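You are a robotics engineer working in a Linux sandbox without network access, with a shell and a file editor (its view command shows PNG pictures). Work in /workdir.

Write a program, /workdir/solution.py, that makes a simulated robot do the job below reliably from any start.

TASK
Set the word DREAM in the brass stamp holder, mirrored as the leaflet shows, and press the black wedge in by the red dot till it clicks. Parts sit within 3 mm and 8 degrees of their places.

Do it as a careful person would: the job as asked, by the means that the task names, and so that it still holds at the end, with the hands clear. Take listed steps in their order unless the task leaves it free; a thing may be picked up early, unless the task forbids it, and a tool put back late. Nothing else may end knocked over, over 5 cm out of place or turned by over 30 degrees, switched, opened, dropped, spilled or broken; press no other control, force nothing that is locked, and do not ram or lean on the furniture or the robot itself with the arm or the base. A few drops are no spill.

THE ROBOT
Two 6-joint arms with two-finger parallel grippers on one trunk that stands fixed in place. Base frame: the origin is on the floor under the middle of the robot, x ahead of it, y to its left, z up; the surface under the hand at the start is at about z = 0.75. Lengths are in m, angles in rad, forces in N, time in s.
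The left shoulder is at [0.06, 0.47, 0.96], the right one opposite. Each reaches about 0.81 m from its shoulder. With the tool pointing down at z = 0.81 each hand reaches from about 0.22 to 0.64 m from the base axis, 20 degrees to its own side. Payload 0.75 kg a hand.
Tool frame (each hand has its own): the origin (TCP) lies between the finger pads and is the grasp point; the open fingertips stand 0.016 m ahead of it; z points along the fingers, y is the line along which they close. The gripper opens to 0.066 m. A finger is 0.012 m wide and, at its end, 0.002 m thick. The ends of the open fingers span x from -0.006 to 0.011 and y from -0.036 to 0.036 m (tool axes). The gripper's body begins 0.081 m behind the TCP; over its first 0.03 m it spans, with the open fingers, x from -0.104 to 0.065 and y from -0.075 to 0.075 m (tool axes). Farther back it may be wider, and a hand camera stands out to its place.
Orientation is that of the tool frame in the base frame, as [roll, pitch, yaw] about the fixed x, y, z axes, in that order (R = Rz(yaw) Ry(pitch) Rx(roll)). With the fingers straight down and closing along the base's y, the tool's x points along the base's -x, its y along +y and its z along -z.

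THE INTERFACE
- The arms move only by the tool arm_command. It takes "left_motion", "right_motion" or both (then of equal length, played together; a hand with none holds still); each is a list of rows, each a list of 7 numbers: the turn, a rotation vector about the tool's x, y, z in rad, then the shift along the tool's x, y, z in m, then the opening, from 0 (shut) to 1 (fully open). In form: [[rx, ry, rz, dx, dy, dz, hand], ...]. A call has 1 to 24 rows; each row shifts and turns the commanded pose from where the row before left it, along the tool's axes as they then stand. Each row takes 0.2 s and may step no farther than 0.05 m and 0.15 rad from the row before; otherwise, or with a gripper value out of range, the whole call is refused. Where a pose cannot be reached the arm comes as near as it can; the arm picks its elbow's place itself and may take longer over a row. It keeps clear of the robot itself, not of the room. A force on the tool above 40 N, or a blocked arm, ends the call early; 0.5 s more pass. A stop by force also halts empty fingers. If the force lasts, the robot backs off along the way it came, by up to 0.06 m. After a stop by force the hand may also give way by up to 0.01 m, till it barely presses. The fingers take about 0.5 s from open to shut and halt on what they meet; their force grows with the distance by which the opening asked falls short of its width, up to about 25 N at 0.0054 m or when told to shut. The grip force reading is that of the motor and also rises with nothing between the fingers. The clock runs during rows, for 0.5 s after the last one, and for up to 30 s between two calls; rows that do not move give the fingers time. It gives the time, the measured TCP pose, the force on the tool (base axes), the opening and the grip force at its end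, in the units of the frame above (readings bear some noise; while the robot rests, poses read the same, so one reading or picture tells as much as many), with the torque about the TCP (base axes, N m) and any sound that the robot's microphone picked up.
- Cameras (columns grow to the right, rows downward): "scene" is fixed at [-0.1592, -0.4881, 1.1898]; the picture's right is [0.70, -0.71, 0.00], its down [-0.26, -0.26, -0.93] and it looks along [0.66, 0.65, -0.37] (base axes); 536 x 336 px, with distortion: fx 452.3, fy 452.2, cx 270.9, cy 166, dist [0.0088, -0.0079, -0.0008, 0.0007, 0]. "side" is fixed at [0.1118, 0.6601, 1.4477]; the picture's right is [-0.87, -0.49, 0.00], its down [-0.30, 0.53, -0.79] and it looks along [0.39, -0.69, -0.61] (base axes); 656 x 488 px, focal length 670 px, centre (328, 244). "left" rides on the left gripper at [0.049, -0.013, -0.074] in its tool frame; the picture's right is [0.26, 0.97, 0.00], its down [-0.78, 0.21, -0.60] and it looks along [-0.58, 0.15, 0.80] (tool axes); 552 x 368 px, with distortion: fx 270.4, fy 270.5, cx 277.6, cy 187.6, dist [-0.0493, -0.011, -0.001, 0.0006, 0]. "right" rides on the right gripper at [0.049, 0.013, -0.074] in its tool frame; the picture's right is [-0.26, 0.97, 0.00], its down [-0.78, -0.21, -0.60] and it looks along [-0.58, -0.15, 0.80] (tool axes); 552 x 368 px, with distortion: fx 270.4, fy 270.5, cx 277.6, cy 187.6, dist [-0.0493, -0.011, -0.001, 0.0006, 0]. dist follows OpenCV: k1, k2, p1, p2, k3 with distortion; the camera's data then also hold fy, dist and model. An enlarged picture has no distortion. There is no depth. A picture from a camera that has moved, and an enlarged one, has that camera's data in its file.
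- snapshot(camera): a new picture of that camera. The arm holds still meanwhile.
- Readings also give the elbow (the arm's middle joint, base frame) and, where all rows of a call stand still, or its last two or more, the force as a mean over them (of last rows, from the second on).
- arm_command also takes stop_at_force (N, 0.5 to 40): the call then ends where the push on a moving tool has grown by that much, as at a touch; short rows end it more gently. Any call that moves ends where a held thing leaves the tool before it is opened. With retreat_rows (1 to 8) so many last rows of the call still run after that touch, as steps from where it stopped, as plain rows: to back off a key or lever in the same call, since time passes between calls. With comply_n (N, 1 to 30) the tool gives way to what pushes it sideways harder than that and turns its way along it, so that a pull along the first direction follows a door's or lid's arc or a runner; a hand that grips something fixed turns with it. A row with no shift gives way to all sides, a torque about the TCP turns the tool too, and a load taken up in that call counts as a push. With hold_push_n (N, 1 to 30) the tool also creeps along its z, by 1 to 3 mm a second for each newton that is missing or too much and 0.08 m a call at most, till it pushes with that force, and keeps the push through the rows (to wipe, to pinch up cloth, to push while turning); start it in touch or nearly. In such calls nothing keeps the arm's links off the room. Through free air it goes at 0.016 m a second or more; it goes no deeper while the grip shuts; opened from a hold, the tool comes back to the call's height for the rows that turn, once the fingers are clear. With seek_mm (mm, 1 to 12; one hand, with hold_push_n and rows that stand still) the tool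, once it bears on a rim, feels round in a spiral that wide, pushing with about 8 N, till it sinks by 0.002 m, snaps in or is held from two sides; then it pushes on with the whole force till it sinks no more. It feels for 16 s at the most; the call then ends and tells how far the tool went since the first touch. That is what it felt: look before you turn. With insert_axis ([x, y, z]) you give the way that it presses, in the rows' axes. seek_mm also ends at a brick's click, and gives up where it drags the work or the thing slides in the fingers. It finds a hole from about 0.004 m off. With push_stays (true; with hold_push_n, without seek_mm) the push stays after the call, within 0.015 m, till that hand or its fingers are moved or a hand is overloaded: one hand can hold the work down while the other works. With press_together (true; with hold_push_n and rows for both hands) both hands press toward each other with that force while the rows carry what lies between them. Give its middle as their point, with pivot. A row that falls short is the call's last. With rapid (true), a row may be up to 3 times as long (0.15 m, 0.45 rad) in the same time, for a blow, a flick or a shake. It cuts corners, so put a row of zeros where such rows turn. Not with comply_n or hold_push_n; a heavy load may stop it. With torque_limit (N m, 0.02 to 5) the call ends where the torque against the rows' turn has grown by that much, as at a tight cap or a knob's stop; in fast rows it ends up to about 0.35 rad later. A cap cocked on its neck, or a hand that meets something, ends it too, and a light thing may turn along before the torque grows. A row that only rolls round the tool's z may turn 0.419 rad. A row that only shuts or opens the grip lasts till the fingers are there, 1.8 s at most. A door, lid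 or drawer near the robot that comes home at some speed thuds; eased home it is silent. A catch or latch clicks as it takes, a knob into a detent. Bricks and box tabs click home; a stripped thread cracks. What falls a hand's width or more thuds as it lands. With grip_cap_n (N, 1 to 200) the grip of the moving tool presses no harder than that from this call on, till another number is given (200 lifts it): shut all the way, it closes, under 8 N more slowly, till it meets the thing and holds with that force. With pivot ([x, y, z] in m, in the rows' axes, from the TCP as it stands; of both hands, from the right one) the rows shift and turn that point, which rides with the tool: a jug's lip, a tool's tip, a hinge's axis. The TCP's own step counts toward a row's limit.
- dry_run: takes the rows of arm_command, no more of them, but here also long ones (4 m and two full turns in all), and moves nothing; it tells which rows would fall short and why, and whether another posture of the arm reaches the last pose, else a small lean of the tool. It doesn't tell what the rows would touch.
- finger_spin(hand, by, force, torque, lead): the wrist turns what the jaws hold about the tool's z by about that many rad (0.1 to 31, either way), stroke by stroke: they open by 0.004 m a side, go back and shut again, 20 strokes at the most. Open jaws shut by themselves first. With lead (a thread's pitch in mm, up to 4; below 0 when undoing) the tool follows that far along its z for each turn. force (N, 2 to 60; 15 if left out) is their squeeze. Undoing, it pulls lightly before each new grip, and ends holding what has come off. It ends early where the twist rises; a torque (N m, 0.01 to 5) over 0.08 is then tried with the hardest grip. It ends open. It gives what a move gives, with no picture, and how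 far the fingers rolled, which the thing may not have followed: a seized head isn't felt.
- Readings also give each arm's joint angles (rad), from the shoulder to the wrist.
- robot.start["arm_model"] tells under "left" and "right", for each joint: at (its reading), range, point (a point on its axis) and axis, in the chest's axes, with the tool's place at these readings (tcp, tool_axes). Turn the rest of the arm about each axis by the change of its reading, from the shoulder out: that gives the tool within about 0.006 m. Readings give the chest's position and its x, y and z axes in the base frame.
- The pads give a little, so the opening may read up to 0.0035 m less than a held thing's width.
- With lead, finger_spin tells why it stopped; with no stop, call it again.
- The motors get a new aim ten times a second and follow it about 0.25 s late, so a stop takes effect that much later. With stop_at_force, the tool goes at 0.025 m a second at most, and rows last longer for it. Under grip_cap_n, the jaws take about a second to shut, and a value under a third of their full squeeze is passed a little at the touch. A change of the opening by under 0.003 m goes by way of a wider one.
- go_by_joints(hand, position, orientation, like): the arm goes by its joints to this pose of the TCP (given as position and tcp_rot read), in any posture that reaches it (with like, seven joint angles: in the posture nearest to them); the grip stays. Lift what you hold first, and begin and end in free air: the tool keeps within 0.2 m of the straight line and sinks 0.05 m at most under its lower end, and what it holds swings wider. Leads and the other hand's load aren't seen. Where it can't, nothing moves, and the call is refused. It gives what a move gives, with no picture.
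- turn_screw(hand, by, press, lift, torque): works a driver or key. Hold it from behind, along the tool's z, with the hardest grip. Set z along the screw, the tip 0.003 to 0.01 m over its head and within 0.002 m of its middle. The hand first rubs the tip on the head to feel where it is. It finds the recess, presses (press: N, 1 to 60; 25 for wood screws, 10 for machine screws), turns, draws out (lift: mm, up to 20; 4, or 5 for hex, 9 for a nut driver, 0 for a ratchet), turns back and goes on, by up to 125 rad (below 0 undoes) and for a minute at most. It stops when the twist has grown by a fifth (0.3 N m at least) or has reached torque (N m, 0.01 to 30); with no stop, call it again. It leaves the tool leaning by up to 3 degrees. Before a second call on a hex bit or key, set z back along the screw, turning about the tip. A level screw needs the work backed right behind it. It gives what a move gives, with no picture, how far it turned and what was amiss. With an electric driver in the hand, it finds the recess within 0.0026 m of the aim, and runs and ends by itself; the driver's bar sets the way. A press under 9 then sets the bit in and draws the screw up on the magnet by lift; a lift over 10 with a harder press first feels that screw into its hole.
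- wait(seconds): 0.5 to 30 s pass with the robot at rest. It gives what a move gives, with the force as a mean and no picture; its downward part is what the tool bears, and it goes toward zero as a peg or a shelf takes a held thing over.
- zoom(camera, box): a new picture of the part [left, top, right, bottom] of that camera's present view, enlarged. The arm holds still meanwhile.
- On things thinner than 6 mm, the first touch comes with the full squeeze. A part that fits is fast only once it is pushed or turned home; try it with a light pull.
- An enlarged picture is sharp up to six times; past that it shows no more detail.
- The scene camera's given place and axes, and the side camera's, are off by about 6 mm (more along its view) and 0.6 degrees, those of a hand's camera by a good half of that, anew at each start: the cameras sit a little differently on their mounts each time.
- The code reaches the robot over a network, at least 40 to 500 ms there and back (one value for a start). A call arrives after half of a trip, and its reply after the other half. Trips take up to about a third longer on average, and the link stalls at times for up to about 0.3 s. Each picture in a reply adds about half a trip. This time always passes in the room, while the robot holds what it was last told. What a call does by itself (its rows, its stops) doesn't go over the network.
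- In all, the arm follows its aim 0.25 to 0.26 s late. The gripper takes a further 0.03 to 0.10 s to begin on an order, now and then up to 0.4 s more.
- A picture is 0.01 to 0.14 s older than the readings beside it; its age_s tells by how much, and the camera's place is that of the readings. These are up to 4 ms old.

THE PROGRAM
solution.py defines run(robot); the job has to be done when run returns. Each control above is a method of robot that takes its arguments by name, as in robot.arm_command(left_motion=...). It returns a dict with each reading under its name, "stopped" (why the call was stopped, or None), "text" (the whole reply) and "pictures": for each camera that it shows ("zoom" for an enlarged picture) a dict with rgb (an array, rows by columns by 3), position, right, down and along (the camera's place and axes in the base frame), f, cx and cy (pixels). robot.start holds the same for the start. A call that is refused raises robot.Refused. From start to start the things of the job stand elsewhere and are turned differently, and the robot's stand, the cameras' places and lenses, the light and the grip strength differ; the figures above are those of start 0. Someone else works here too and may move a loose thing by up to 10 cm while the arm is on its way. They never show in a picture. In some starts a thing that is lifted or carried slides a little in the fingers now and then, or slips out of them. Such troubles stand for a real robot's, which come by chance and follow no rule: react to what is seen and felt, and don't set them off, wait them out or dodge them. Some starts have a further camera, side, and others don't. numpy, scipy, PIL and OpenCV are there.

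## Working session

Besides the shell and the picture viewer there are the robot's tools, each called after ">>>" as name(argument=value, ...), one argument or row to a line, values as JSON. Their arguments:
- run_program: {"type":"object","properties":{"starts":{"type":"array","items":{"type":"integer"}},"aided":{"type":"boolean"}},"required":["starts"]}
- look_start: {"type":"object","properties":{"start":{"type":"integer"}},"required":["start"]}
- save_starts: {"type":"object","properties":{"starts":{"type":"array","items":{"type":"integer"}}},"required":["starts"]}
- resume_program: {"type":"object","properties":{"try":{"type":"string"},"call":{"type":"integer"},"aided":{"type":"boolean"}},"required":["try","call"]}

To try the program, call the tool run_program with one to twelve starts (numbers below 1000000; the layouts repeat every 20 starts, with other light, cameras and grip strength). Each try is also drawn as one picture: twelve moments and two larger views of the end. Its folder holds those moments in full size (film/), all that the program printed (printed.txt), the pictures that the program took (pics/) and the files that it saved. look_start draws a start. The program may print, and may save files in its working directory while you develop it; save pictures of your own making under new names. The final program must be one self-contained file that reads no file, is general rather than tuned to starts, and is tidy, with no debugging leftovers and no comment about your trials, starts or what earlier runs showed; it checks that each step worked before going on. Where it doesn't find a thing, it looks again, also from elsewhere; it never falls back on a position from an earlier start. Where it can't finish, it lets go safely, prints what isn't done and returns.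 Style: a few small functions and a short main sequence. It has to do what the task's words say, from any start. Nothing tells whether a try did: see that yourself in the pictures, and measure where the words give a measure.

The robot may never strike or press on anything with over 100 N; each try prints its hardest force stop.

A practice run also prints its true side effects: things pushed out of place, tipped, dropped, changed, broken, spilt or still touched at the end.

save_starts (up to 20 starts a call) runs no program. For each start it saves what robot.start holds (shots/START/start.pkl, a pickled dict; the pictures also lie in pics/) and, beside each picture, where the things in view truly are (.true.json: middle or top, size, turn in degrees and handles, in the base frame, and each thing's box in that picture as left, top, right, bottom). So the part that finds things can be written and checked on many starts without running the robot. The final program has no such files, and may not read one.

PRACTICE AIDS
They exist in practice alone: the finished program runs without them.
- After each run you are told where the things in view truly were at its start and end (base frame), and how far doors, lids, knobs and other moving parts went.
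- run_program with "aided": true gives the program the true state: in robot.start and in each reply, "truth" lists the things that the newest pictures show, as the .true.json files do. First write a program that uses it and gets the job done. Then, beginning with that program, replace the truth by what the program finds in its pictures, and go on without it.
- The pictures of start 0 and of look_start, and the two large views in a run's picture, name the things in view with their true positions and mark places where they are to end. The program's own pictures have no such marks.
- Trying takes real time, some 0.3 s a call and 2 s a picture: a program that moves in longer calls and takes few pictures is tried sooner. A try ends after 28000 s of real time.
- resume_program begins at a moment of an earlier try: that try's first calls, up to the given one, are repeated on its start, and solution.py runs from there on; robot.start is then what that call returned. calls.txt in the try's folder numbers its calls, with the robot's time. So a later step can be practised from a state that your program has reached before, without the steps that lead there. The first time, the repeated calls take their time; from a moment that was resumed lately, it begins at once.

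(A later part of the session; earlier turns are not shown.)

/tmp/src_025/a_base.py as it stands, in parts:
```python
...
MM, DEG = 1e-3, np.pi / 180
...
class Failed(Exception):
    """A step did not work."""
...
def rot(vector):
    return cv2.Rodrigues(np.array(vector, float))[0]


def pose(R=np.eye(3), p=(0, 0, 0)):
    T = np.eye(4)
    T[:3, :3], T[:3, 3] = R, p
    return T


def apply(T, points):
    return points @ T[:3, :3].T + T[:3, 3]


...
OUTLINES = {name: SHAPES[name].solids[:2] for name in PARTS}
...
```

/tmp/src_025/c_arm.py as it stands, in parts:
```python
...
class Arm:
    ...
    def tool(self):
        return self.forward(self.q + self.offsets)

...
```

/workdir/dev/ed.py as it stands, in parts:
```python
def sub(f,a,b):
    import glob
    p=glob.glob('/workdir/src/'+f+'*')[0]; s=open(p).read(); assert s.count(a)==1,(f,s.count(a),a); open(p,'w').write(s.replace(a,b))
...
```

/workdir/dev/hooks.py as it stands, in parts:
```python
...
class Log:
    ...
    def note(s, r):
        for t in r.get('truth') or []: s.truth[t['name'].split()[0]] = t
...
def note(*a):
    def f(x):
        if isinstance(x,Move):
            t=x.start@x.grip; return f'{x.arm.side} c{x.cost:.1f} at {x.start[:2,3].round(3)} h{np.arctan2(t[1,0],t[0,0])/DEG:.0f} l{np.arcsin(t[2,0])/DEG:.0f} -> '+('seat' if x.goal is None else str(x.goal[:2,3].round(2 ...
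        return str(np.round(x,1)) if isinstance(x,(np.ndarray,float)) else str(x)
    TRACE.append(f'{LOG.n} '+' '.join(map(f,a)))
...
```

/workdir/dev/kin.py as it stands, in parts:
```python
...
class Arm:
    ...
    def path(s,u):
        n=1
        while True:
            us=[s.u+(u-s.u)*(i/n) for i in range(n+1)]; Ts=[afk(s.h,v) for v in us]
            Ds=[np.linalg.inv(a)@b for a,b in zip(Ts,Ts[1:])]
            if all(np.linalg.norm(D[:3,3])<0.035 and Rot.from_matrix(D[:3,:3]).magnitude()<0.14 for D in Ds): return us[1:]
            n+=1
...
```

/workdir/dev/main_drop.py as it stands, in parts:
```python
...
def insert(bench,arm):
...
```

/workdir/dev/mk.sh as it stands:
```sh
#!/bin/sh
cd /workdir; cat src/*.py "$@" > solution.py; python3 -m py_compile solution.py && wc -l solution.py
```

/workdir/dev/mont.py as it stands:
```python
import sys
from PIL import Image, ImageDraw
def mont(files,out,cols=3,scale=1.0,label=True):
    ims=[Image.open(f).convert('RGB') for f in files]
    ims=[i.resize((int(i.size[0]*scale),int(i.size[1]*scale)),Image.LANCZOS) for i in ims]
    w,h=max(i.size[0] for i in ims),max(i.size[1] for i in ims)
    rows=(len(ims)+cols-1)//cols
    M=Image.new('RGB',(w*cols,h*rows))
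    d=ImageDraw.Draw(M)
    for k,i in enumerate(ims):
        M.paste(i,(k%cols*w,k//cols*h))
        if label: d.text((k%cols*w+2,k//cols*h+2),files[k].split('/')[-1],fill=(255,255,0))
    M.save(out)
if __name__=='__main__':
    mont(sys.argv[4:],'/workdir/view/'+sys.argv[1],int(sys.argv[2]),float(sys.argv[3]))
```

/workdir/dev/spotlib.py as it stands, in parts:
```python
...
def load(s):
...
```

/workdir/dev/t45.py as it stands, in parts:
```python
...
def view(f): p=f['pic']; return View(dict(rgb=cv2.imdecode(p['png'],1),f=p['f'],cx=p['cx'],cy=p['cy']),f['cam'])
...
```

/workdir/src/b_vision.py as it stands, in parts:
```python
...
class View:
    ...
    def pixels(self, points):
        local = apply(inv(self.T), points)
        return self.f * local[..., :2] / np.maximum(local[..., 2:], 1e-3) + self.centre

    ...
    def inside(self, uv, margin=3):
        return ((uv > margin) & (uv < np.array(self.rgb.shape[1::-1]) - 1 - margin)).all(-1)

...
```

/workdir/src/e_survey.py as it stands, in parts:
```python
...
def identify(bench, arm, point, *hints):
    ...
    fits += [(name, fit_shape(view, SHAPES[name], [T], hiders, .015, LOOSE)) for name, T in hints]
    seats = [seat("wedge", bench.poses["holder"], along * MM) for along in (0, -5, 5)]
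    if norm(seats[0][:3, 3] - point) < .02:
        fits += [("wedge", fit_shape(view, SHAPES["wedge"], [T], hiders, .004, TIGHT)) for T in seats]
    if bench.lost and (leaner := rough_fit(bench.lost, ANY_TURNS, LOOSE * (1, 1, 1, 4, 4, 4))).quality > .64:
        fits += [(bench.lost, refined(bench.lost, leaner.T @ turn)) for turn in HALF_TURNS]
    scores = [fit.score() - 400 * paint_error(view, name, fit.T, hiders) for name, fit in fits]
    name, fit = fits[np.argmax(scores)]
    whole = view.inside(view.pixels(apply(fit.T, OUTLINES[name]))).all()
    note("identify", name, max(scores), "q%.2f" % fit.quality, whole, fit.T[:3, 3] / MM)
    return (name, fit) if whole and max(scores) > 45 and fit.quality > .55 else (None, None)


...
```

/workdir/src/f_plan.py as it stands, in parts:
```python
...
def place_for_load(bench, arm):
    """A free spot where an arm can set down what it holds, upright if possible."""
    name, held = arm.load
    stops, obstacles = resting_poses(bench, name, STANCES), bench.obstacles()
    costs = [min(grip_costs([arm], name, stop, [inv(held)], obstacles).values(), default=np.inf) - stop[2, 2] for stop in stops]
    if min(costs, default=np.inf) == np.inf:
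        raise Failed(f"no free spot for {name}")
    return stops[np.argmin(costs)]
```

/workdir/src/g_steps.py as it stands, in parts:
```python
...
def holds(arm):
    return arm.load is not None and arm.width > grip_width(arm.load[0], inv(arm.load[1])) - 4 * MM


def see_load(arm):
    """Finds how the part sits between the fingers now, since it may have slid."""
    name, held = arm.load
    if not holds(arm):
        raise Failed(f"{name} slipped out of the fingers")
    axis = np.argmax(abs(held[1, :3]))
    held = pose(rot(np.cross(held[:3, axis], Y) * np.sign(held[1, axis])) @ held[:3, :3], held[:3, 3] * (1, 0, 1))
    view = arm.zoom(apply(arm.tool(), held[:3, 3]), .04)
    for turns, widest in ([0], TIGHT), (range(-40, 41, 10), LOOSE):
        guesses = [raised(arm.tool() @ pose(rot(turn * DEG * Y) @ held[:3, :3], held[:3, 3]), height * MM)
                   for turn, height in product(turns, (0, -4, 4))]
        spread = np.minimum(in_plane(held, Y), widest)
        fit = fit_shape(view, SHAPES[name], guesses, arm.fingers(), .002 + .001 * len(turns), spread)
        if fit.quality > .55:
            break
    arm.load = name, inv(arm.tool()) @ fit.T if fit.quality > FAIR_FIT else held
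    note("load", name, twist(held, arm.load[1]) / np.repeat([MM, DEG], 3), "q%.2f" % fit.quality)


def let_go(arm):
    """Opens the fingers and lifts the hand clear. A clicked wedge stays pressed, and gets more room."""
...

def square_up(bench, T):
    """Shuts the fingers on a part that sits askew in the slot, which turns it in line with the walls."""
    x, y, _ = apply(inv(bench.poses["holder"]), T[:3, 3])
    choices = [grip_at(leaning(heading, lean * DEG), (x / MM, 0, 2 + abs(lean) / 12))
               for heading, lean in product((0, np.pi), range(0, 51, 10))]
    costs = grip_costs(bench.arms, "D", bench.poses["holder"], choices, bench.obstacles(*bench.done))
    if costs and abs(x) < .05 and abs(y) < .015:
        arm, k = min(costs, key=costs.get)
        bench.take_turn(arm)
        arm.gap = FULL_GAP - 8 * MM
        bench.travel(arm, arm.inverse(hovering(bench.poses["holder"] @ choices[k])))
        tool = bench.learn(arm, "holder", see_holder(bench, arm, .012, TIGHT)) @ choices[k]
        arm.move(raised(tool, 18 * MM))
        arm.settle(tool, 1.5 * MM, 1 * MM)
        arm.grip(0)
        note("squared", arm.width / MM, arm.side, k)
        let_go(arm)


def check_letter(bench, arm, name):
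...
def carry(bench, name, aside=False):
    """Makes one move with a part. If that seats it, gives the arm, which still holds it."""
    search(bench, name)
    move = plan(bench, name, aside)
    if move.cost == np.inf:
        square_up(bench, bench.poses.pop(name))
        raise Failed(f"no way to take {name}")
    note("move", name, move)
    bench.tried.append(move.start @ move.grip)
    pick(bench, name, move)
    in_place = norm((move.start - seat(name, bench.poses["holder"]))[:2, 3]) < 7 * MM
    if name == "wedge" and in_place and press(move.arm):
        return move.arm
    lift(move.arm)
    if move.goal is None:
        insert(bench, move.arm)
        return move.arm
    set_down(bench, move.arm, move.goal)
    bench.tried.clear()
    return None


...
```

```bash
cd /workdir && dev/mk.sh dev/hooks.py dev/main_drop.py && cp -r src /tmp/src_030
```

```text
1372 solution.py
```

>>> run_program(
  starts=[64,61,69,67],
  aided=true,
)

```text
start 64: the program ran to its end; ended at 1171 s after 470 calls; force stops 0; side effects: none; picture: runs/031_start64/film.png
truly, at the start (base frame, m): pink letter block middle [0.354, -0.089, 0.765], turned 165.0 degrees; yellow letter block middle [0.597, 0.171, 0.773], turned -135.0 degrees; green letter block middle [0.369, 0.059, 0.765], turned -153.0 degrees; blue letter block middle [0.418, -0.126, 0.773], turned 37.0 degrees; purple letter block middle [0.523, -0.299, 0.765], turned -82.0 degrees; locking wedge middle [0.438, 0.068, 0.771], turned 124.0 degrees; orange letter block middle [0.46, 0.115, 0.773], turned -90.0 degrees; brass stamp holder middle [0.505, -0.01, 0.77], turned -90.0 degrees; lettering board middle [0.505, -0.01, 0.757], turned -90.0 degrees; teal letter block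 middle [0.545, 0.175, 0.773], turned 90.0 degrees; red letter block middle [0.545, -0.195, 0.773], turned -90.0 degrees; stamp leaflet middle [0.745, 0.046, 0.883], turned -87.0 degrees
truly, at the end (base frame, m): pink letter block middle [0.502, -0.05, 0.785], turned -90.0 degrees; yellow letter block middle [0.502, -0.032, 0.785], turned -90.0 degrees; green letter block middle [0.505, -0.014, 0.788], turned -90.0 degrees; blue letter block middle [0.416, -0.126, 0.773], turned 38.0 degrees; purple letter block middle [0.523, -0.299, 0.765], turned -82.0 degrees; locking wedge middle [0.436, 0.068, 0.771], turned 124.0 degrees; red letter block middle [0.543, -0.195, 0.773], turned -90.0 degrees; orange letter block middle [0.458, 0.115, 0.773], turned -90.0 degrees; teal letter block middle [0.543, 0.175, 0.773], turned 90.0 degrees
73 Trying again: DROP D slot [array([-34.,  74., -16.]), 90]
220 Trying again: DROP E slot [array([-5.,  8.,  6.]), 54]
272 Trying again: no way to take E
318 Trying again: no way to take E
367 Trying again: no way to take E
416 Trying again: no way to take E
466 Trying again: no way to take E
466 Not done: E, A, M, wedge (too many tries with E)
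470 calls 470 cpu 356

start 61: the program ran to its end; ended at 2096 s after 866 calls; force stops 0; side effects: none; picture: runs/031_start61/film.png
truly, at the start (base frame, m): pink letter block middle [0.452, -0.026, 0.773], turned 125.0 degrees; yellow letter block middle [0.562, 0.154, 0.765], turned -168.0 degrees; green letter block middle [0.437, -0.276, 0.773], turned -156.0 degrees; blue letter block middle [0.44, -0.134, 0.773], turned -35.0 degrees; purple letter block middle [0.539, 0.01, 0.773], turned -175.0 degrees; locking wedge middle [0.327, -0.206, 0.763], turned -148.0 degrees; orange letter block middle [0.46, 0.015, 0.773], turned -90.0 degrees; red letter block middle [0.545, -0.295, 0.773], turned -90.0 degrees; brass stamp holder middle [0.505, -0.11, 0.77], turned -90.0 degrees; teal letter block middle [0.545, 0.075, 0.773], turned 90.0 degrees; lettering board middle [0.505, -0.11, 0.757], turned -90.0 degrees
truly, at the end (base frame, m): pink letter block middle [0.507, -0.148, 0.785], turned -90.0 degrees; yellow letter block middle [0.507, -0.132, 0.785], turned -90.0 degrees; green letter block middle [0.507, -0.116, 0.785], turned -90.0 degrees; blue letter block middle [0.507, -0.1, 0.785], turned -90.0 degrees; purple letter block middle [0.506, -0.084, 0.785], turned -90.0 degrees; locking wedge middle [0.507, -0.068, 0.784], turned 90.0 degrees; red letter block middle [0.545, -0.295, 0.773], turned -90.0 degrees; slotted stand middle [0.505, 0.63, 0.76], turned -90.0 degrees; brass stamp holder middle [0.507, -0.109, 0.77], turned -90.0 degrees; lettering board middle [0.506, -0.11, 0.757], turned -90.0 degrees
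89 Trying again: DROP D rim [array([37., -3.,  6.]), 64]
133 Trying again: no way to take D
268 Trying again: DROP R slot [array([28., -1.,  3.]), 0]
377 Trying again: DROP E slot [array([-11.,   2.,   7.]), 68]
499 Trying again: DROP A rim [array([  4.,  53., -16.]), 90]
607 Trying again: DROP M slot [array([-25.,  -1.,   6.]), 58]
662 Trying again: no way to take M
710 Trying again: no way to take M
826 Trying again: DROP wedge slot [array([-125.,   59.,  -18.]), 90]
862 SOUND ['heard: snap']
866 calls 866 cpu 635

start 69: the program ran to its end; ended at 312 s after 111 calls; force stops 0; side effects: none; picture: runs/031_start69/film.png
truly, at the start (base frame, m): pink letter block middle [0.632, -0.094, 0.765], turned -14.0 degrees; yellow letter block middle [0.47, -0.125, 0.773], turned -129.0 degrees; green letter block middle [0.497, 0.136, 0.773], turned 161.0 degrees; blue letter block middle [0.387, 0.178, 0.765], turned 89.0 degrees; purple letter block middle [0.598, -0.275, 0.765], turned 71.0 degrees; locking wedge middle [0.333, -0.112, 0.763], turned 74.0 degrees; red letter block middle [0.545, -0.195, 0.773], turned -90.0 degrees; orange letter block middle [0.46, 0.115, 0.773], turned -90.0 degrees; brass stamp holder middle [0.505, -0.01, 0.77], turned -90.0 degrees; lettering board middle [0.505, -0.01, 0.757], turned -90.0 degrees; teal letter block middle [0.545, 0.175, 0.773], turned 90.0 degrees
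truly, at the end (base frame, m): pink letter block middle [0.643, -0.122, 0.765], turned -14.0 degrees; yellow letter block middle [0.47, -0.125, 0.773], turned -129.0 degrees; green letter block middle [0.497, 0.136, 0.773], turned 161.0 degrees; blue letter block middle [0.387, 0.178, 0.765], turned 89.0 degrees; purple letter block middle [0.598, -0.275, 0.765], turned 71.0 degrees; locking wedge middle [0.333, -0.112, 0.763], turned 74.0 degrees; red letter block middle [0.545, -0.195, 0.773], turned -90.0 degrees; orange letter block middle [0.46, 0.115, 0.773], turned -90.0 degrees; teal letter block middle [0.545, 0.175, 0.773], turned 90.0 degrees
53 Trying again: D is not between the fingers
65 Trying again: D is no longer where it was
75 Trying again: D is no longer where it was
86 Trying again: D is no longer where it was
98 Trying again: D is no longer where it was
107 Trying again: D is no longer where it was
107 Not done: D, R, E, A, M, wedge (too many tries with D)
111 calls 111 cpu 112

start 67: the program ran to its end; ended at 1303 s after 524 calls; force stops 0; side effects: none; picture: runs/031_start67/film.png
truly, at the start (base frame, m): pink letter block middle [0.437, -0.08, 0.773], turned -94.0 degrees; yellow letter block middle [0.526, -0.198, 0.773], turned -26.0 degrees; green letter block middle [0.601, -0.253, 0.773], turned -48.0 degrees; blue letter block middle [0.39, 0.069, 0.765], turned -134.0 degrees; purple letter block middle [0.538, 0.016, 0.773], turned 65.0 degrees; locking wedge middle [0.329, -0.186, 0.763], turned 66.0 degrees; orange letter block middle [0.46, 0.015, 0.773], turned -90.0 degrees; teal letter block middle [0.545, 0.075, 0.773], turned 90.0 degrees; brass stamp holder middle [0.505, -0.11,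 0.77], turned -90.0 degrees; lettering board middle [0.505, -0.11, 0.757], turned -90.0 degrees; red letter block middle [0.545, -0.295, 0.773], turned -90.0 degrees; stamp leaflet middle [0.778, -0.014, 0.883], turned -81.0 degrees
truly, at the end (base frame, m): pink letter block middle [0.501, -0.149, 0.785], turned -89.0 degrees; yellow letter block middle [0.501, -0.133, 0.785], turned -89.0 degrees; green letter block middle [0.5, -0.117, 0.785], turned -89.0 degrees; blue letter block middle [0.5, -0.101, 0.785], turned -89.0 degrees; purple letter block middle [0.504, -0.078, 0.788], turned -97.0 degrees; locking wedge middle [0.329, -0.186, 0.763], turned 66.0 degrees; red letter block middle [0.543, -0.295, 0.773], turned -90.0 degrees; slotted stand middle [0.505, 0.63, 0.76], turned -90.0 degrees; brass stamp holder middle [0.501, -0.11, 0.77], turned -89.0 degrees; lettering board middle [0.501, -0.11, 0.757], turned -89.0 degrees
181 Trying again: DROP A lie [array([ -19., -119.,  -24.]), 90]
288 Trying again: DROP M lie [array([-33.,   6.,   7.]), 54]
334 Trying again: no way to take M
380 Trying again: no way to take M
428 Trying again: no way to take M
474 Trying again: no way to take M
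520 Trying again: no way to take M
520 Not done: M, wedge (too many tries with M)
524 calls 524 cpu 381
```

```bash
cd /workdir && grep -v "^.* fit " runs/031_start69/trace.txt | sed -n '20,120p' | cut -c1-170; ls runs/031_start69/dbg | tr '\n' ' '
```

```text
40 learn r M [ 593.1 -272.7  763.7] 2+1 71
41 identify D 79.6 q0.67 True [626.  -92.  761.1]
41 learn r D [626.7 -91.5 762.2] 2+1 -14
43 learn leaflet [770.3  18.4] -94 7.8
44 identify E 85.2 q0.78 True [493.4 142.5 774. ]
44 learn r E [493.4 142.3 773.7] 2+1 161
45 identify P 99.4 q0.77 True [455.6 119.1 776.2]
45 learn r P [455.7 118.7 775.4] 2+1 -90
46 identify wedge 83.9 q0.77 True [ 328.6 -109.1  765.3]
46 learn r wedge [ 328.7 -109.2  765. ] 2+1 74
47 identify A 81.3 q0.78 True [382.  181.9 768.5]
47 learn r A [382.  181.4 767.6] 2+1 90
47 move D right c1.7 at [ 0.627 -0.092] h-104 l-50 -> [ 0.27 -0.06]
49 identify D 66.0 q0.56 True [629.9 -89.7 770.3]
49 learn r D [630.6 -90.  766.8] 2+1 -13
53 PRINT Trying again: D is not between the fingers
60 learn leaflet [770.  26.] -96 7.9
61 identify D 77.0 q0.66 True [ 641.5 -118.9  763.8]
61 learn r D [ 642.  -118.8  764.2] 2+1 -15
61 move D right c1.8 at [ 0.642 -0.119] h165 l-50 -> [ 0.33 -0.24]
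63 identify D 75.4 q0.63 False [ 643.8 -119.3  765.6]
65 identify P -62.2 q0.12 True [ 625.2 -146.2  764.2]
65 PRINT Trying again: D is no longer where it was
69 learn leaflet [770.  18.] -96 8.0
70 identify D 75.8 q0.66 True [ 641.9 -119.2  764.1]
70 learn r D [ 642.3 -119.1  764.4] 2+1 -15
70 move D right c1.8 at [ 0.642 -0.119] h165 l-50 -> [ 0.33 -0.24]
72 identify D 67.1 q0.63 False [ 643.7 -118.2  766.4]
74 identify D 24.5 q0.51 False [ 643.9 -116.8  765.6]
75 identify P -60.1 q0.15 True [ 625.3 -140.6  763.8]
75 PRINT Trying again: D is no longer where it was
79 learn leaflet [770.  18.] -96 8.0
81 learn leaflet [770.  18.] -96 8.0
82 identify D 85.3 q0.62 True [ 641.  -118.7  763.5]
82 learn r D [ 641.5 -118.5  764. ] 2+1 -15
82 move D right c1.8 at [ 0.641 -0.119] h165 l-50 -> [ 0.33 -0.24]
84 identify D 77.3 q0.64 False [ 645.5 -120.   765.6]
86 identify P -68.4 q0.09 True [ 627.3 -154.   764. ]
86 PRINT Trying again: D is no longer where it was
90 learn leaflet [770.1  18.1] -96 8.0
92 learn leaflet [770.1  18.1] -96 8.0
94 learn leaflet [770.1  18.1] -96 8.0
95 identify D 87.4 q0.68 True [ 642.9 -119.6  764. ]
95 learn r D [ 643.3 -119.4  764.3] 2+1 -15
95 move D right c1.8 at [ 0.643 -0.119] h165 l-50 -> [ 0.33 -0.24]
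97 identify D 74.1 q0.64 False [ 646.1 -118.6  765.9]
98 PRINT Trying again: D is no longer where it was
102 learn leaflet [775.  26.] -96 8.1
103 identify D 76.3 q0.66 True [ 643.5 -118.6  765.2]
103 learn r D [ 643.7 -118.5  765.3] 2+1 -15
103 move D right c1.8 at [ 0.644 -0.118] h165 l-50 -> [ 0.33 -0.24]
105 identify D 73.6 q0.63 False [ 645.8 -118.2  766.2]
107 identify P -62.1 q0.13 True [ 626.6 -145.3  765.2]
107 PRINT Trying again: D is no longer where it was
107 PRINT Not done: D, R, E, A, M, wedge (too many tries with D)
006.jpg 007.jpg 009.jpg 012.jpg 016.jpg 022.jpg 023.jpg 025.jpg 028.jpg 032.jpg 036.jpg 037.jpg 038.jpg 039.jpg 040.jpg 041.jpg 044.jpg 045.jpg 046.jpg 047.jpg 049.jpg 053.jpg 061.jpg 063.jpg 065.jpg 070.jpg 072.jpg 074.jpg 075.jpg 082.jpg 084.jpg 086.jpg 095.jpg 097.jpg 103.jpg 105.jpg 107.jpg 
```

```bash
cd /workdir && r=runs/031_start69/dbg; python3 dev/mont.py m.png 3 0.9 $r/041.jpg $r/049.jpg $r/053.jpg $r/061.jpg $r/063.jpg $r/072.jpg; grep -n "^5[0-3] " runs/031_start69/trace.txt; for r in runs/026_start69 ; do grep -v " fit " $r/trace.txt | grep -n "move D\|PRINT\|held D" ; done
```

```text
44:53 fit D q0.13 s-87
45:53 PRINT Trying again: D is not between the fingers
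32:47 move D right c1.8 at [ 0.626 -0.091] h75 l40 -> [ 0.33 -0.24]
36:58 held D [ 1.1  0.2  0.6 -3.   4.7  3.4]
38:70 move D right c0.1 at [ 0.331 -0.238] h180 l20 -> seat
42:79 held D [ 0.2  0.7 -0.8 -4.2 12.3  2.6]
123:331 PRINT SOUND ['heard: snap']
```

View /workdir/view/m.png

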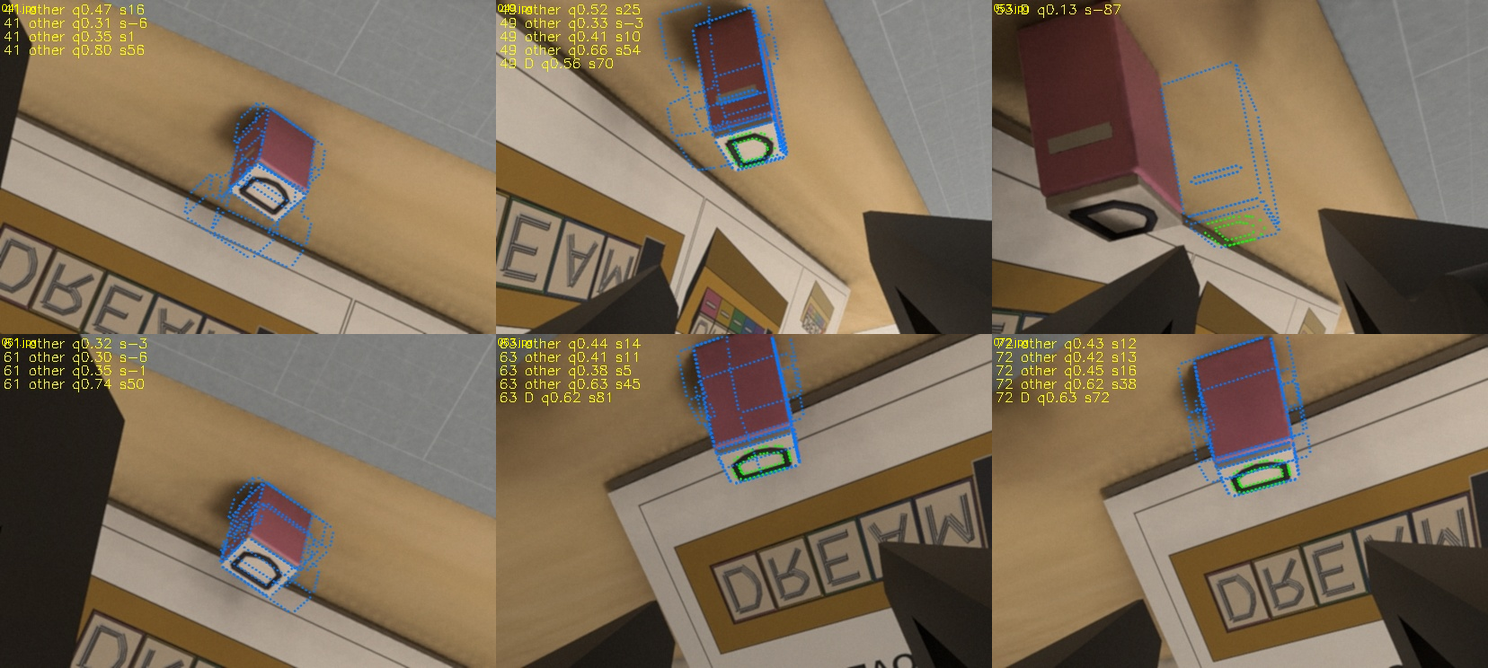

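```bash
cd /workdir && for s in 64 67; do echo == $s; grep -v " fit " runs/031_start$s/trace.txt | awk '$1>215' | grep -v "leaflet" | grep -n "squared\|PRINT\|learn . [EM] " | cut -c1-150 | tail -22; done; echo; grep "squared\|PRINT" runs/031_start61/trace.txt; ls runs/031_start64/dbg | tail -30 | tr '\n' ' '; ls runs/031_start67/dbg | tail -30 | tr '\n' ' '
```

```text
== 64
1:220 PRINT Trying again: DROP E slot [array([-5.,  8.,  6.]), 54]
9:257 learn l E [501.4 -16.9 791.6] 1-1 -91
11:269 squared 38.9 right 9
12:272 PRINT Trying again: no way to take E
20:307 learn l E [499.8 -17.6 792.7] 1-1 -91
22:315 squared 38.9 right 9
23:318 PRINT Trying again: no way to take E
31:352 learn l E [499.6 -17.3 793.4] 1-1 -91
33:364 squared 38.9 right 9
34:367 PRINT Trying again: no way to take E
42:401 learn l E [499.4 -18.7 795.2] 1-1 -90
44:413 squared 33.6 right 9
45:416 PRINT Trying again: no way to take E
53:451 learn l E [498.4 -21.9 795.6] 0-1 10
55:463 squared 33.6 right 9
56:466 PRINT Trying again: no way to take E
57:466 PRINT Not done: E, A, M, wedge (too many tries with E)
== 67
11:246 learn l M [538.3  18.1 773.5] 2+1 64
17:270 learn r M [331.6 -81.7 764.8] 2+1 0
19:288 PRINT Trying again: DROP M lie [array([-33.,   6.,   7.]), 54]
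27:322 learn l M [506.4 -74.1 790.9] 1-1 -109
29:331 squared 36.3 right 8
30:334 PRINT Trying again: no way to take M
38:369 learn l M [503.5 -72.5 789.4] 1-1 -110
40:377 squared 36.3 right 8
41:380 PRINT Trying again: no way to take M
49:414 learn l M [500.8 -71.1 791.9] 1-1 -109
51:425 squared 36.3 right 8
52:428 PRINT Trying again: no way to take M
60:462 learn l M [501.6 -74.6 792.1] 1-1 -109
62:471 squared 36.3 right 8
63:474 PRINT Trying again: no way to take M
71:508 learn l M [500.5 -75.1 792.8] 1-1 -107
73:517 squared 36.3 right 7
74:520 PRINT Trying again: no way to take M
75:520 PRINT Not done: M, wedge (too many tries with M)

89 PRINT Trying again: DROP D rim [array([37., -3.,  6.]), 64]
130 squared 14.8 right 6
133 PRINT Trying again: no way to take D
268 PRINT Trying again: DROP R slot [array([28., -1.,  3.]), 0]
377 PRINT Trying again: DROP E slot [array([-11.,   2.,   7.]), 68]
499 PRINT Trying again: DROP A rim [array([  4.,  53., -16.]), 90]
607 PRINT Trying again: DROP M slot [array([-25.,  -1.,   6.]), 58]
659 squared 33.6 right 8
662 PRINT Trying again: no way to take M
707 squared 33.4 right 8
710 PRINT Trying again: no way to take M
826 PRINT Trying again: DROP wedge slot [array([-125.,   59.,  -18.]), 90]
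862 PRINT SOUND ['heard: snap']
303.jpg 304.jpg 305.jpg 306.jpg 307.jpg 312.jpg 323.jpg 347.jpg 348.jpg 349.jpg 350.jpg 351.jpg 352.jpg 357.jpg 372.jpg 396.jpg 397.jpg 398.jpg 399.jpg 400.jpg 401.jpg 406.jpg 422.jpg 446.jpg 447.jpg 448.jpg 449.jpg 450.jpg 451.jpg 456.jpg 365.jpg 366.jpg 367.jpg 368.jpg 369.jpg 374.jpg 400.jpg 409.jpg 410.jpg 411.jpg 412.jpg 413.jpg 414.jpg 419.jpg 448.jpg 457.jpg 458.jpg 459.jpg 460.jpg 461.jpg 462.jpg 467.jpg 492.jpg 503.jpg 504.jpg 505.jpg 506.jpg 507.jpg 508.jpg 513.jpg 
```

```bash
cd /workdir && r=runs/031_start64/dbg; s=runs/031_start67/dbg; grep "identify" runs/031_start64/trace.txt | tail -6;  python3 dev/mont.py m.png 3 0.9 $r/305.jpg $r/312.jpg $r/449.jpg $s/366.jpg $s/374.jpg $s/513.jpg
```

```text
422 identify P -12.0 q0.43 False [ 411.  -252.5  759.3]
447 identify R 4.1 q0.42 True [503.3  26.9 777.6]
448 identify R -55.3 q0.47 True [504.5   2.3 779.7]
449 identify R -83.2 q0.47 True [505.2   2.2 780.9]
450 identify E 63.3 q0.64 True [498.4 -21.9 795.6]
451 identify D 79.8 q0.61 True [495.8 -55.4 794.3]
```

View /workdir/view/m.png

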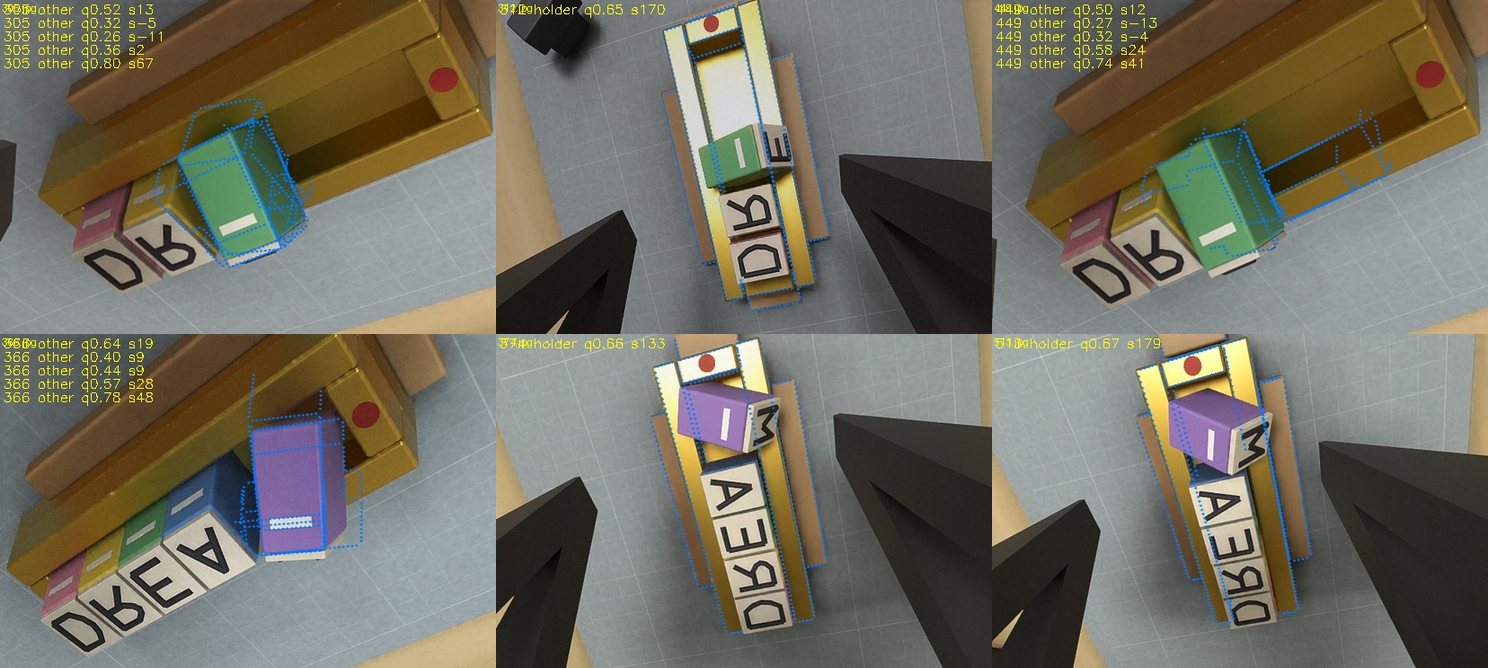

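```bash
cd /workdir && cat dev/ed.py && python3 - <<'E'
import sys; sys.path.insert(0,'dev')
from ed import *
sub('e_','''    whole = view.inside(view.pixels(apply(fit.T, OUTLINES[name]))).all()
''','''    whole = name in dict(hints) or view.inside(view.pixels(apply(fit.T, OUTLINES[name]))).all()
''')
sub('g_','''def see_load(arm):''','''def flat_on_pads(held):
    """The nearest pose in the hand in which two faces of a part lie on the finger pads."""
    axis = np.argmax(abs(held[1, :3]))
    return pose(rot(np.cross(held[:3, axis], Y) * np.sign(held[1, axis])) @ held[:3, :3], held[:3, 3] * (1, 0, 1))


def see_load(arm):''')
sub('g_','''    name, held = arm.load
    if not holds(arm):
        raise Failed(f"{name} slipped out of the fingers")
    axis = np.argmax(abs(held[1, :3]))
    held = pose(rot(np.cross(held[:3, axis], Y) * np.sign(held[1, axis])) @ held[:3, :3], held[:3, 3] * (1, 0, 1))
''','''    name, held = arm.load[0], flat_on_pads(arm.load[1])
    if not holds(arm):
        raise Failed(f"{name} slipped out of the fingers")
''')
sub('g_','''def square_up(bench, T):
    """Shuts the fingers on a part that sits askew in the slot, which turns it in line with the walls."""
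''','''def pinch_askew(bench, name):
    """Shuts the fingers on a part that sits askew in the slot. It turns in line, or is held by its corners."""
    T = bench.poses.pop(name)
''')
sub('g_','''        note("squared", arm.width / MM, arm.side, k)
        let_go(arm)
''','''        note("squared", arm.width / MM, arm.side, k)
        if arm.width > 25 * MM:
            arm.load = name, flat_on_pads(inv(arm.tool()) @ T)
''')
sub('g_','''        square_up(bench, bench.poses.pop(name))
        raise Failed(f"no way to take {name}")''','''        pinch_askew(bench, name)
        raise Failed(f"{name} can't be taken properly as it lies")''')
E
dev/mk.sh dev/hooks.py dev/main_drop.py
```

```text
def sub(f,a,b):
    import glob
    p=glob.glob('/workdir/src/'+f+'*')[0]; s=open(p).read(); assert s.count(a)==1,(f,s.count(a),a); open(p,'w').write(s.replace(a,b))
def between(f,a,b,new):
    import glob
    p=glob.glob('/workdir/src/'+f+'*')[0]; s=open(p).read(); i=s.index(a); j=s.index(b,i+1) if b else len(s); open(p,'w').write(s[:i]+new+s[j:])
1378 solution.py
```

>>> run_program(
  starts=[64,69,67],
  aided=true,
)

```text
start 64: the program ran to its end; ended at 2350 s after 992 calls; force stops 0; side effects: none; picture: runs/032_start64/film.png
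truly, at the start (base frame, m): pink letter block middle [0.354, -0.089, 0.765], turned 165.0 degrees; yellow letter block middle [0.597, 0.171, 0.773], turned -135.0 degrees; green letter block middle [0.369, 0.059, 0.765], turned -153.0 degrees; blue letter block middle [0.418, -0.126, 0.773], turned 37.0 degrees; purple letter block middle [0.523, -0.299, 0.765], turned -82.0 degrees; locking wedge middle [0.438, 0.068, 0.771], turned 124.0 degrees; orange letter block middle [0.46, 0.115, 0.773], turned -90.0 degrees; brass stamp holder middle [0.505, -0.01, 0.77], turned -90.0 degrees; lettering board middle [0.505, -0.01, 0.757], turned -90.0 degrees; teal letter block middle [0.545, 0.175, 0.773], turned 90.0 degrees; red letter block middle [0.545, -0.195, 0.773], turned -90.0 degrees; stamp leaflet middle [0.745, 0.046, 0.883], turned -87.0 degrees
truly, at the end (base frame, m): pink letter block middle [0.504, -0.048, 0.785], turned -90.0 degrees; yellow letter block middle [0.505, -0.032, 0.785], turned -90.0 degrees; green letter block middle [0.505, -0.016, 0.785], turned -90.0 degrees; blue letter block middle [0.504, 0.0, 0.785], turned -90.0 degrees; purple letter block middle [0.504, 0.016, 0.785], turned -90.0 degrees; locking wedge middle [0.504, 0.032, 0.784], turned -90.0 degrees; red letter block middle [0.545, -0.194, 0.773], turned -90.0 degrees; orange letter block middle [0.459, 0.116, 0.773], turned -90.0 degrees; teal letter block middle [0.544, 0.176, 0.773], turned 90.0 degrees
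52 Trying again: D is not between the fingers
90 Trying again: DROP D rim [array([112., -67., -14.]), 90]
191 Trying again: D does not sit right
269 Trying again: DROP R slot [array([ 6., -2.,  6.]), 46]
386 Trying again: R does not sit right
452 Trying again: DROP E slot [array([-1.,  2.,  7.]), 66]
509 Trying again: E can't be taken properly as it lies
581 Trying again: A lies otherwise than it did
619 Trying again: DROP A slot [array([-17.,   7.,   3.]), 0]
710 Trying again: DROP M slot [array([-37.,  10.,   6.]), 52]
756 Trying again: M can't be taken properly as it lies
774 Trying again: M lies otherwise than it did
843 Trying again: DROP wedge slot [array([-46.,   3.,  12.]), 18]
902 Trying again: wedge is no longer where it was
988 SOUND ['heard: snap']
992 calls 992 cpu 895

start 69: the program ran to its end; ended at 1309 s after 577 calls; force stops 0; side effects: none; picture: runs/032_start69/film.png
truly, at the start (base frame, m): pink letter block middle [0.632, -0.094, 0.765], turned -14.0 degrees; yellow letter block middle [0.47, -0.125, 0.773], turned -129.0 degrees; green letter block middle [0.497, 0.136, 0.773], turned 161.0 degrees; blue letter block middle [0.387, 0.178, 0.765], turned 89.0 degrees; purple letter block middle [0.598, -0.275, 0.765], turned 71.0 degrees; locking wedge middle [0.333, -0.112, 0.763], turned 74.0 degrees; red letter block middle [0.545, -0.195, 0.773], turned -90.0 degrees; orange letter block middle [0.46, 0.115, 0.773], turned -90.0 degrees; brass stamp holder middle [0.505, -0.01, 0.77], turned -90.0 degrees; lettering board middle [0.505, -0.01, 0.757], turned -90.0 degrees; teal letter block middle [0.545, 0.175, 0.773], turned 90.0 degrees
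truly, at the end (base frame, m): pink letter block middle [0.505, -0.049, 0.785], turned -90.0 degrees; yellow letter block middle [0.504, -0.033, 0.785], turned -90.0 degrees; green letter block middle [0.505, -0.017, 0.785], turned -90.0 degrees; blue letter block middle [0.505, -0.001, 0.785], turned -90.0 degrees; purple letter block middle [0.504, 0.016, 0.785], turned -90.0 degrees; locking wedge middle [0.504, 0.031, 0.784], turned 90.0 degrees; red letter block middle [0.545, -0.195, 0.773], turned -90.0 degrees; orange letter block middle [0.46, 0.115, 0.773], turned -90.0 degrees; teal letter block middle [0.545, 0.175, 0.773], turned 90.0 degrees
80 Trying again: DROP D slot [array([ 86., 138., -24.]), 90]
161 Trying again: DROP R rim [array([ 3., -3.,  7.]), 55]
301 Trying again: DROP E slot [array([-3., -4.,  7.]), 58]
475 Trying again: DROP M slot [array([-32.,  -1.,   3.]), 0]
573 SOUND ['heard: snap']
577 calls 577 cpu 313

start 67: the program ran to its end; ended at 2114 s after 716 calls; force stops 0; side effects: none; picture: runs/032_start67/film.png
truly, at the start (base frame, m): pink letter block middle [0.437, -0.08, 0.773], turned -94.0 degrees; yellow letter block middle [0.526, -0.198, 0.773], turned -26.0 degrees; green letter block middle [0.601, -0.253, 0.773], turned -48.0 degrees; blue letter block middle [0.39, 0.069, 0.765], turned -134.0 degrees; purple letter block middle [0.538, 0.016, 0.773], turned 65.0 degrees; locking wedge middle [0.329, -0.186, 0.763], turned 66.0 degrees; orange letter block middle [0.46, 0.015, 0.773], turned -90.0 degrees; teal letter block middle [0.545, 0.075, 0.773], turned 90.0 degrees; brass stamp holder middle [0.505, -0.11, 0.77], turned -90.0 degrees; lettering board middle [0.505, -0.11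, 0.757], turned -90.0 degrees; red letter block middle [0.545, -0.295, 0.773], turned -90.0 degrees; stamp leaflet middle [0.778, -0.014, 0.883], turned -81.0 degrees
truly, at the end (base frame, m): pink letter block middle [0.502, -0.149, 0.785], turned -91.0 degrees; yellow letter block middle [0.502, -0.133, 0.785], turned -91.0 degrees; green letter block middle [0.375, 0.079, 0.76], turned 139.0 degrees; blue letter block middle [0.39, 0.067, 0.765], turned -133.0 degrees; purple letter block middle [0.537, 0.016, 0.773], turned 64.0 degrees; locking wedge middle [0.329, -0.186, 0.763], turned 66.0 degrees; red letter block middle [0.543, -0.295, 0.773], turned -90.0 degrees; slotted stand middle [0.505, 0.63, 0.76], turned -90.0 degrees; brass stamp holder middle [0.502, -0.11, 0.77], turned -90.0 degrees; lettering board middle [0.503, -0.11, 0.757], turned -90.0 degrees
65 Trying again: DROP D slot [array([31.,  4.,  6.]), 60]
192 Trying again: DROP R slot [array([18.,  2.,  3.]), 0]
305 Trying again: DROP E rim [array([0., 4., 7.]), 50]
351 Trying again: E can't be taken properly as it lies
362 SOUND ['heard: thud']
370 Trying again: E is no longer where it was
484 Trying again: E is nowhere in sight
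599 Trying again: E is nowhere in sight
712 Trying again: E is nowhere in sight
712 Not done: E, A, M, wedge (too many tries with E)
716 calls 716 cpu 845
```

```bash
cd /workdir && grep -v " fit " runs/032_start67/trace.txt | awk '$1>345 && $1<490' | grep -v leaflet | cut -c1-150 | head -90
```

```text
351 squared 29.2 right 7
351 PRINT Trying again: E can't be taken properly as it lies
356 load E [12.6  1.   0.4 -0.3 -0.2 36.4] q0.64
362 PRINT SOUND ['heard: thud']
364 move E left c2.1 at [0.325 0.135] h17 l0 -> [0.3  0.14]
369 identify E -71.3 q0.03 True [324.9 137.3 765.6]
370 PRINT Trying again: E is no longer where it was
393 identify A 11.4 q0.46 True [654.9 179.1 757.4]
394 identify A 19.4 q0.45 True [406.9 113.6 760.4]
403 learn l holder [ 502.6 -106.7  780.2] 2+1 -89
404 identify wedge -27.9 q0.30 False [490.2 -45.  769.9]
405 identify R -188.8 q0.41 True [506.1 -86.2 780.9]
406 identify R -98.9 q0.35 True [505.7 -98.9 781.3]
407 identify R 13.6 q0.44 True [ 497.5 -110.2  789. ]
408 identify R -20.9 q0.27 False [ 478.9 -128.4  773.6]
414 identify K 149.1 q0.78 True [ 542.8 -287.5  771.2]
414 learn r K [ 543.1 -287.5  771.5] 2+1 -89
415 identify P 156.2 q0.79 True [455.8  21.1 775.7]
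415 learn r P [455.5  20.6 775. ] 2+1 -90
416 identify F 129.2 q0.82 True [540.2  79.7 775.4]
416 learn r F [539.9  79.3 774.8] 2+1 89
417 identify M 116.8 q0.72 True [530.4  17.  778. ]
417 learn r M [529.8  16.4 776.8] 2+1 64
420 identify A 127.6 q0.83 True [385.6  73.7 767.6]
420 learn r A [385.4  73.3 767. ] 2+1 -133
421 identify wedge 86.7 q0.87 False [ 324.6 -181.   761.2]
424 identify wedge 51.8 q0.81 False [ 326.1 -181.6  766.7]
427 identify wedge 107.4 q0.76 True [ 326.6 -180.2  770. ]
427 learn r wedge [ 326.7 -180.3  768.9] 2+1 67
435 identify A -7.5 q0.34 True [409.2 116.1 764.9]
438 identify A 12.9 q0.42 True [410.7 115.9 771.3]
441 identify A 18.1 q0.46 True [404.1 114.  774.8]
444 identify A 29.7 q0.60 False [408.2 110.9 759.6]
448 identify A 7.9 q0.40 True [410.5 116.8 766.1]
453 identify K 130.9 q0.76 True [ 542.6 -287.6  768.7]
453 learn r K [ 542.9 -287.9  769.4] 2+1 -89
454 identify P 115.4 q0.75 True [454.2  20.2 772.2]
454 learn r P [454.4  20.3 772.4] 2+1 -90
455 identify F 78.0 q0.72 True [539.7  80.2 775.5]
455 learn r F [539.4  79.7 774.8] 2+1 90
456 identify M 105.4 q0.78 True [533.4  20.8 772.6]
456 learn r M [533.6  20.8 772.7] 2+1 65
459 identify A 70.4 q0.68 True [384.2  75.3 764.1]
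459 learn r A [384.3  75.4 764.3] 2+1 -133
460 identify wedge 54.4 q0.91 False [ 325.7 -179.8  763.2]
463 identify wedge -0.4 q0.41 False [ 333.2 -190.6  763.5]
466 identify wedge 137.0 q0.83 True [ 323.2 -180.8  763.1]
466 learn r wedge [ 323.7 -180.1  763.2] 2+1 67
481 identify A -3.4 q0.35 True [651.5 176.8 761.1]
484 PRINT Trying again: E is nowhere in sight
```

```bash
cd /workdir && r=runs/032_start67/dbg; python3 dev/mont.py m.png 3 0.9 $r/356.jpg $r/394.jpg $r/420.jpg $r/435.jpg $r/444.jpg $r/459.jpg
```

```text
(no output)
```

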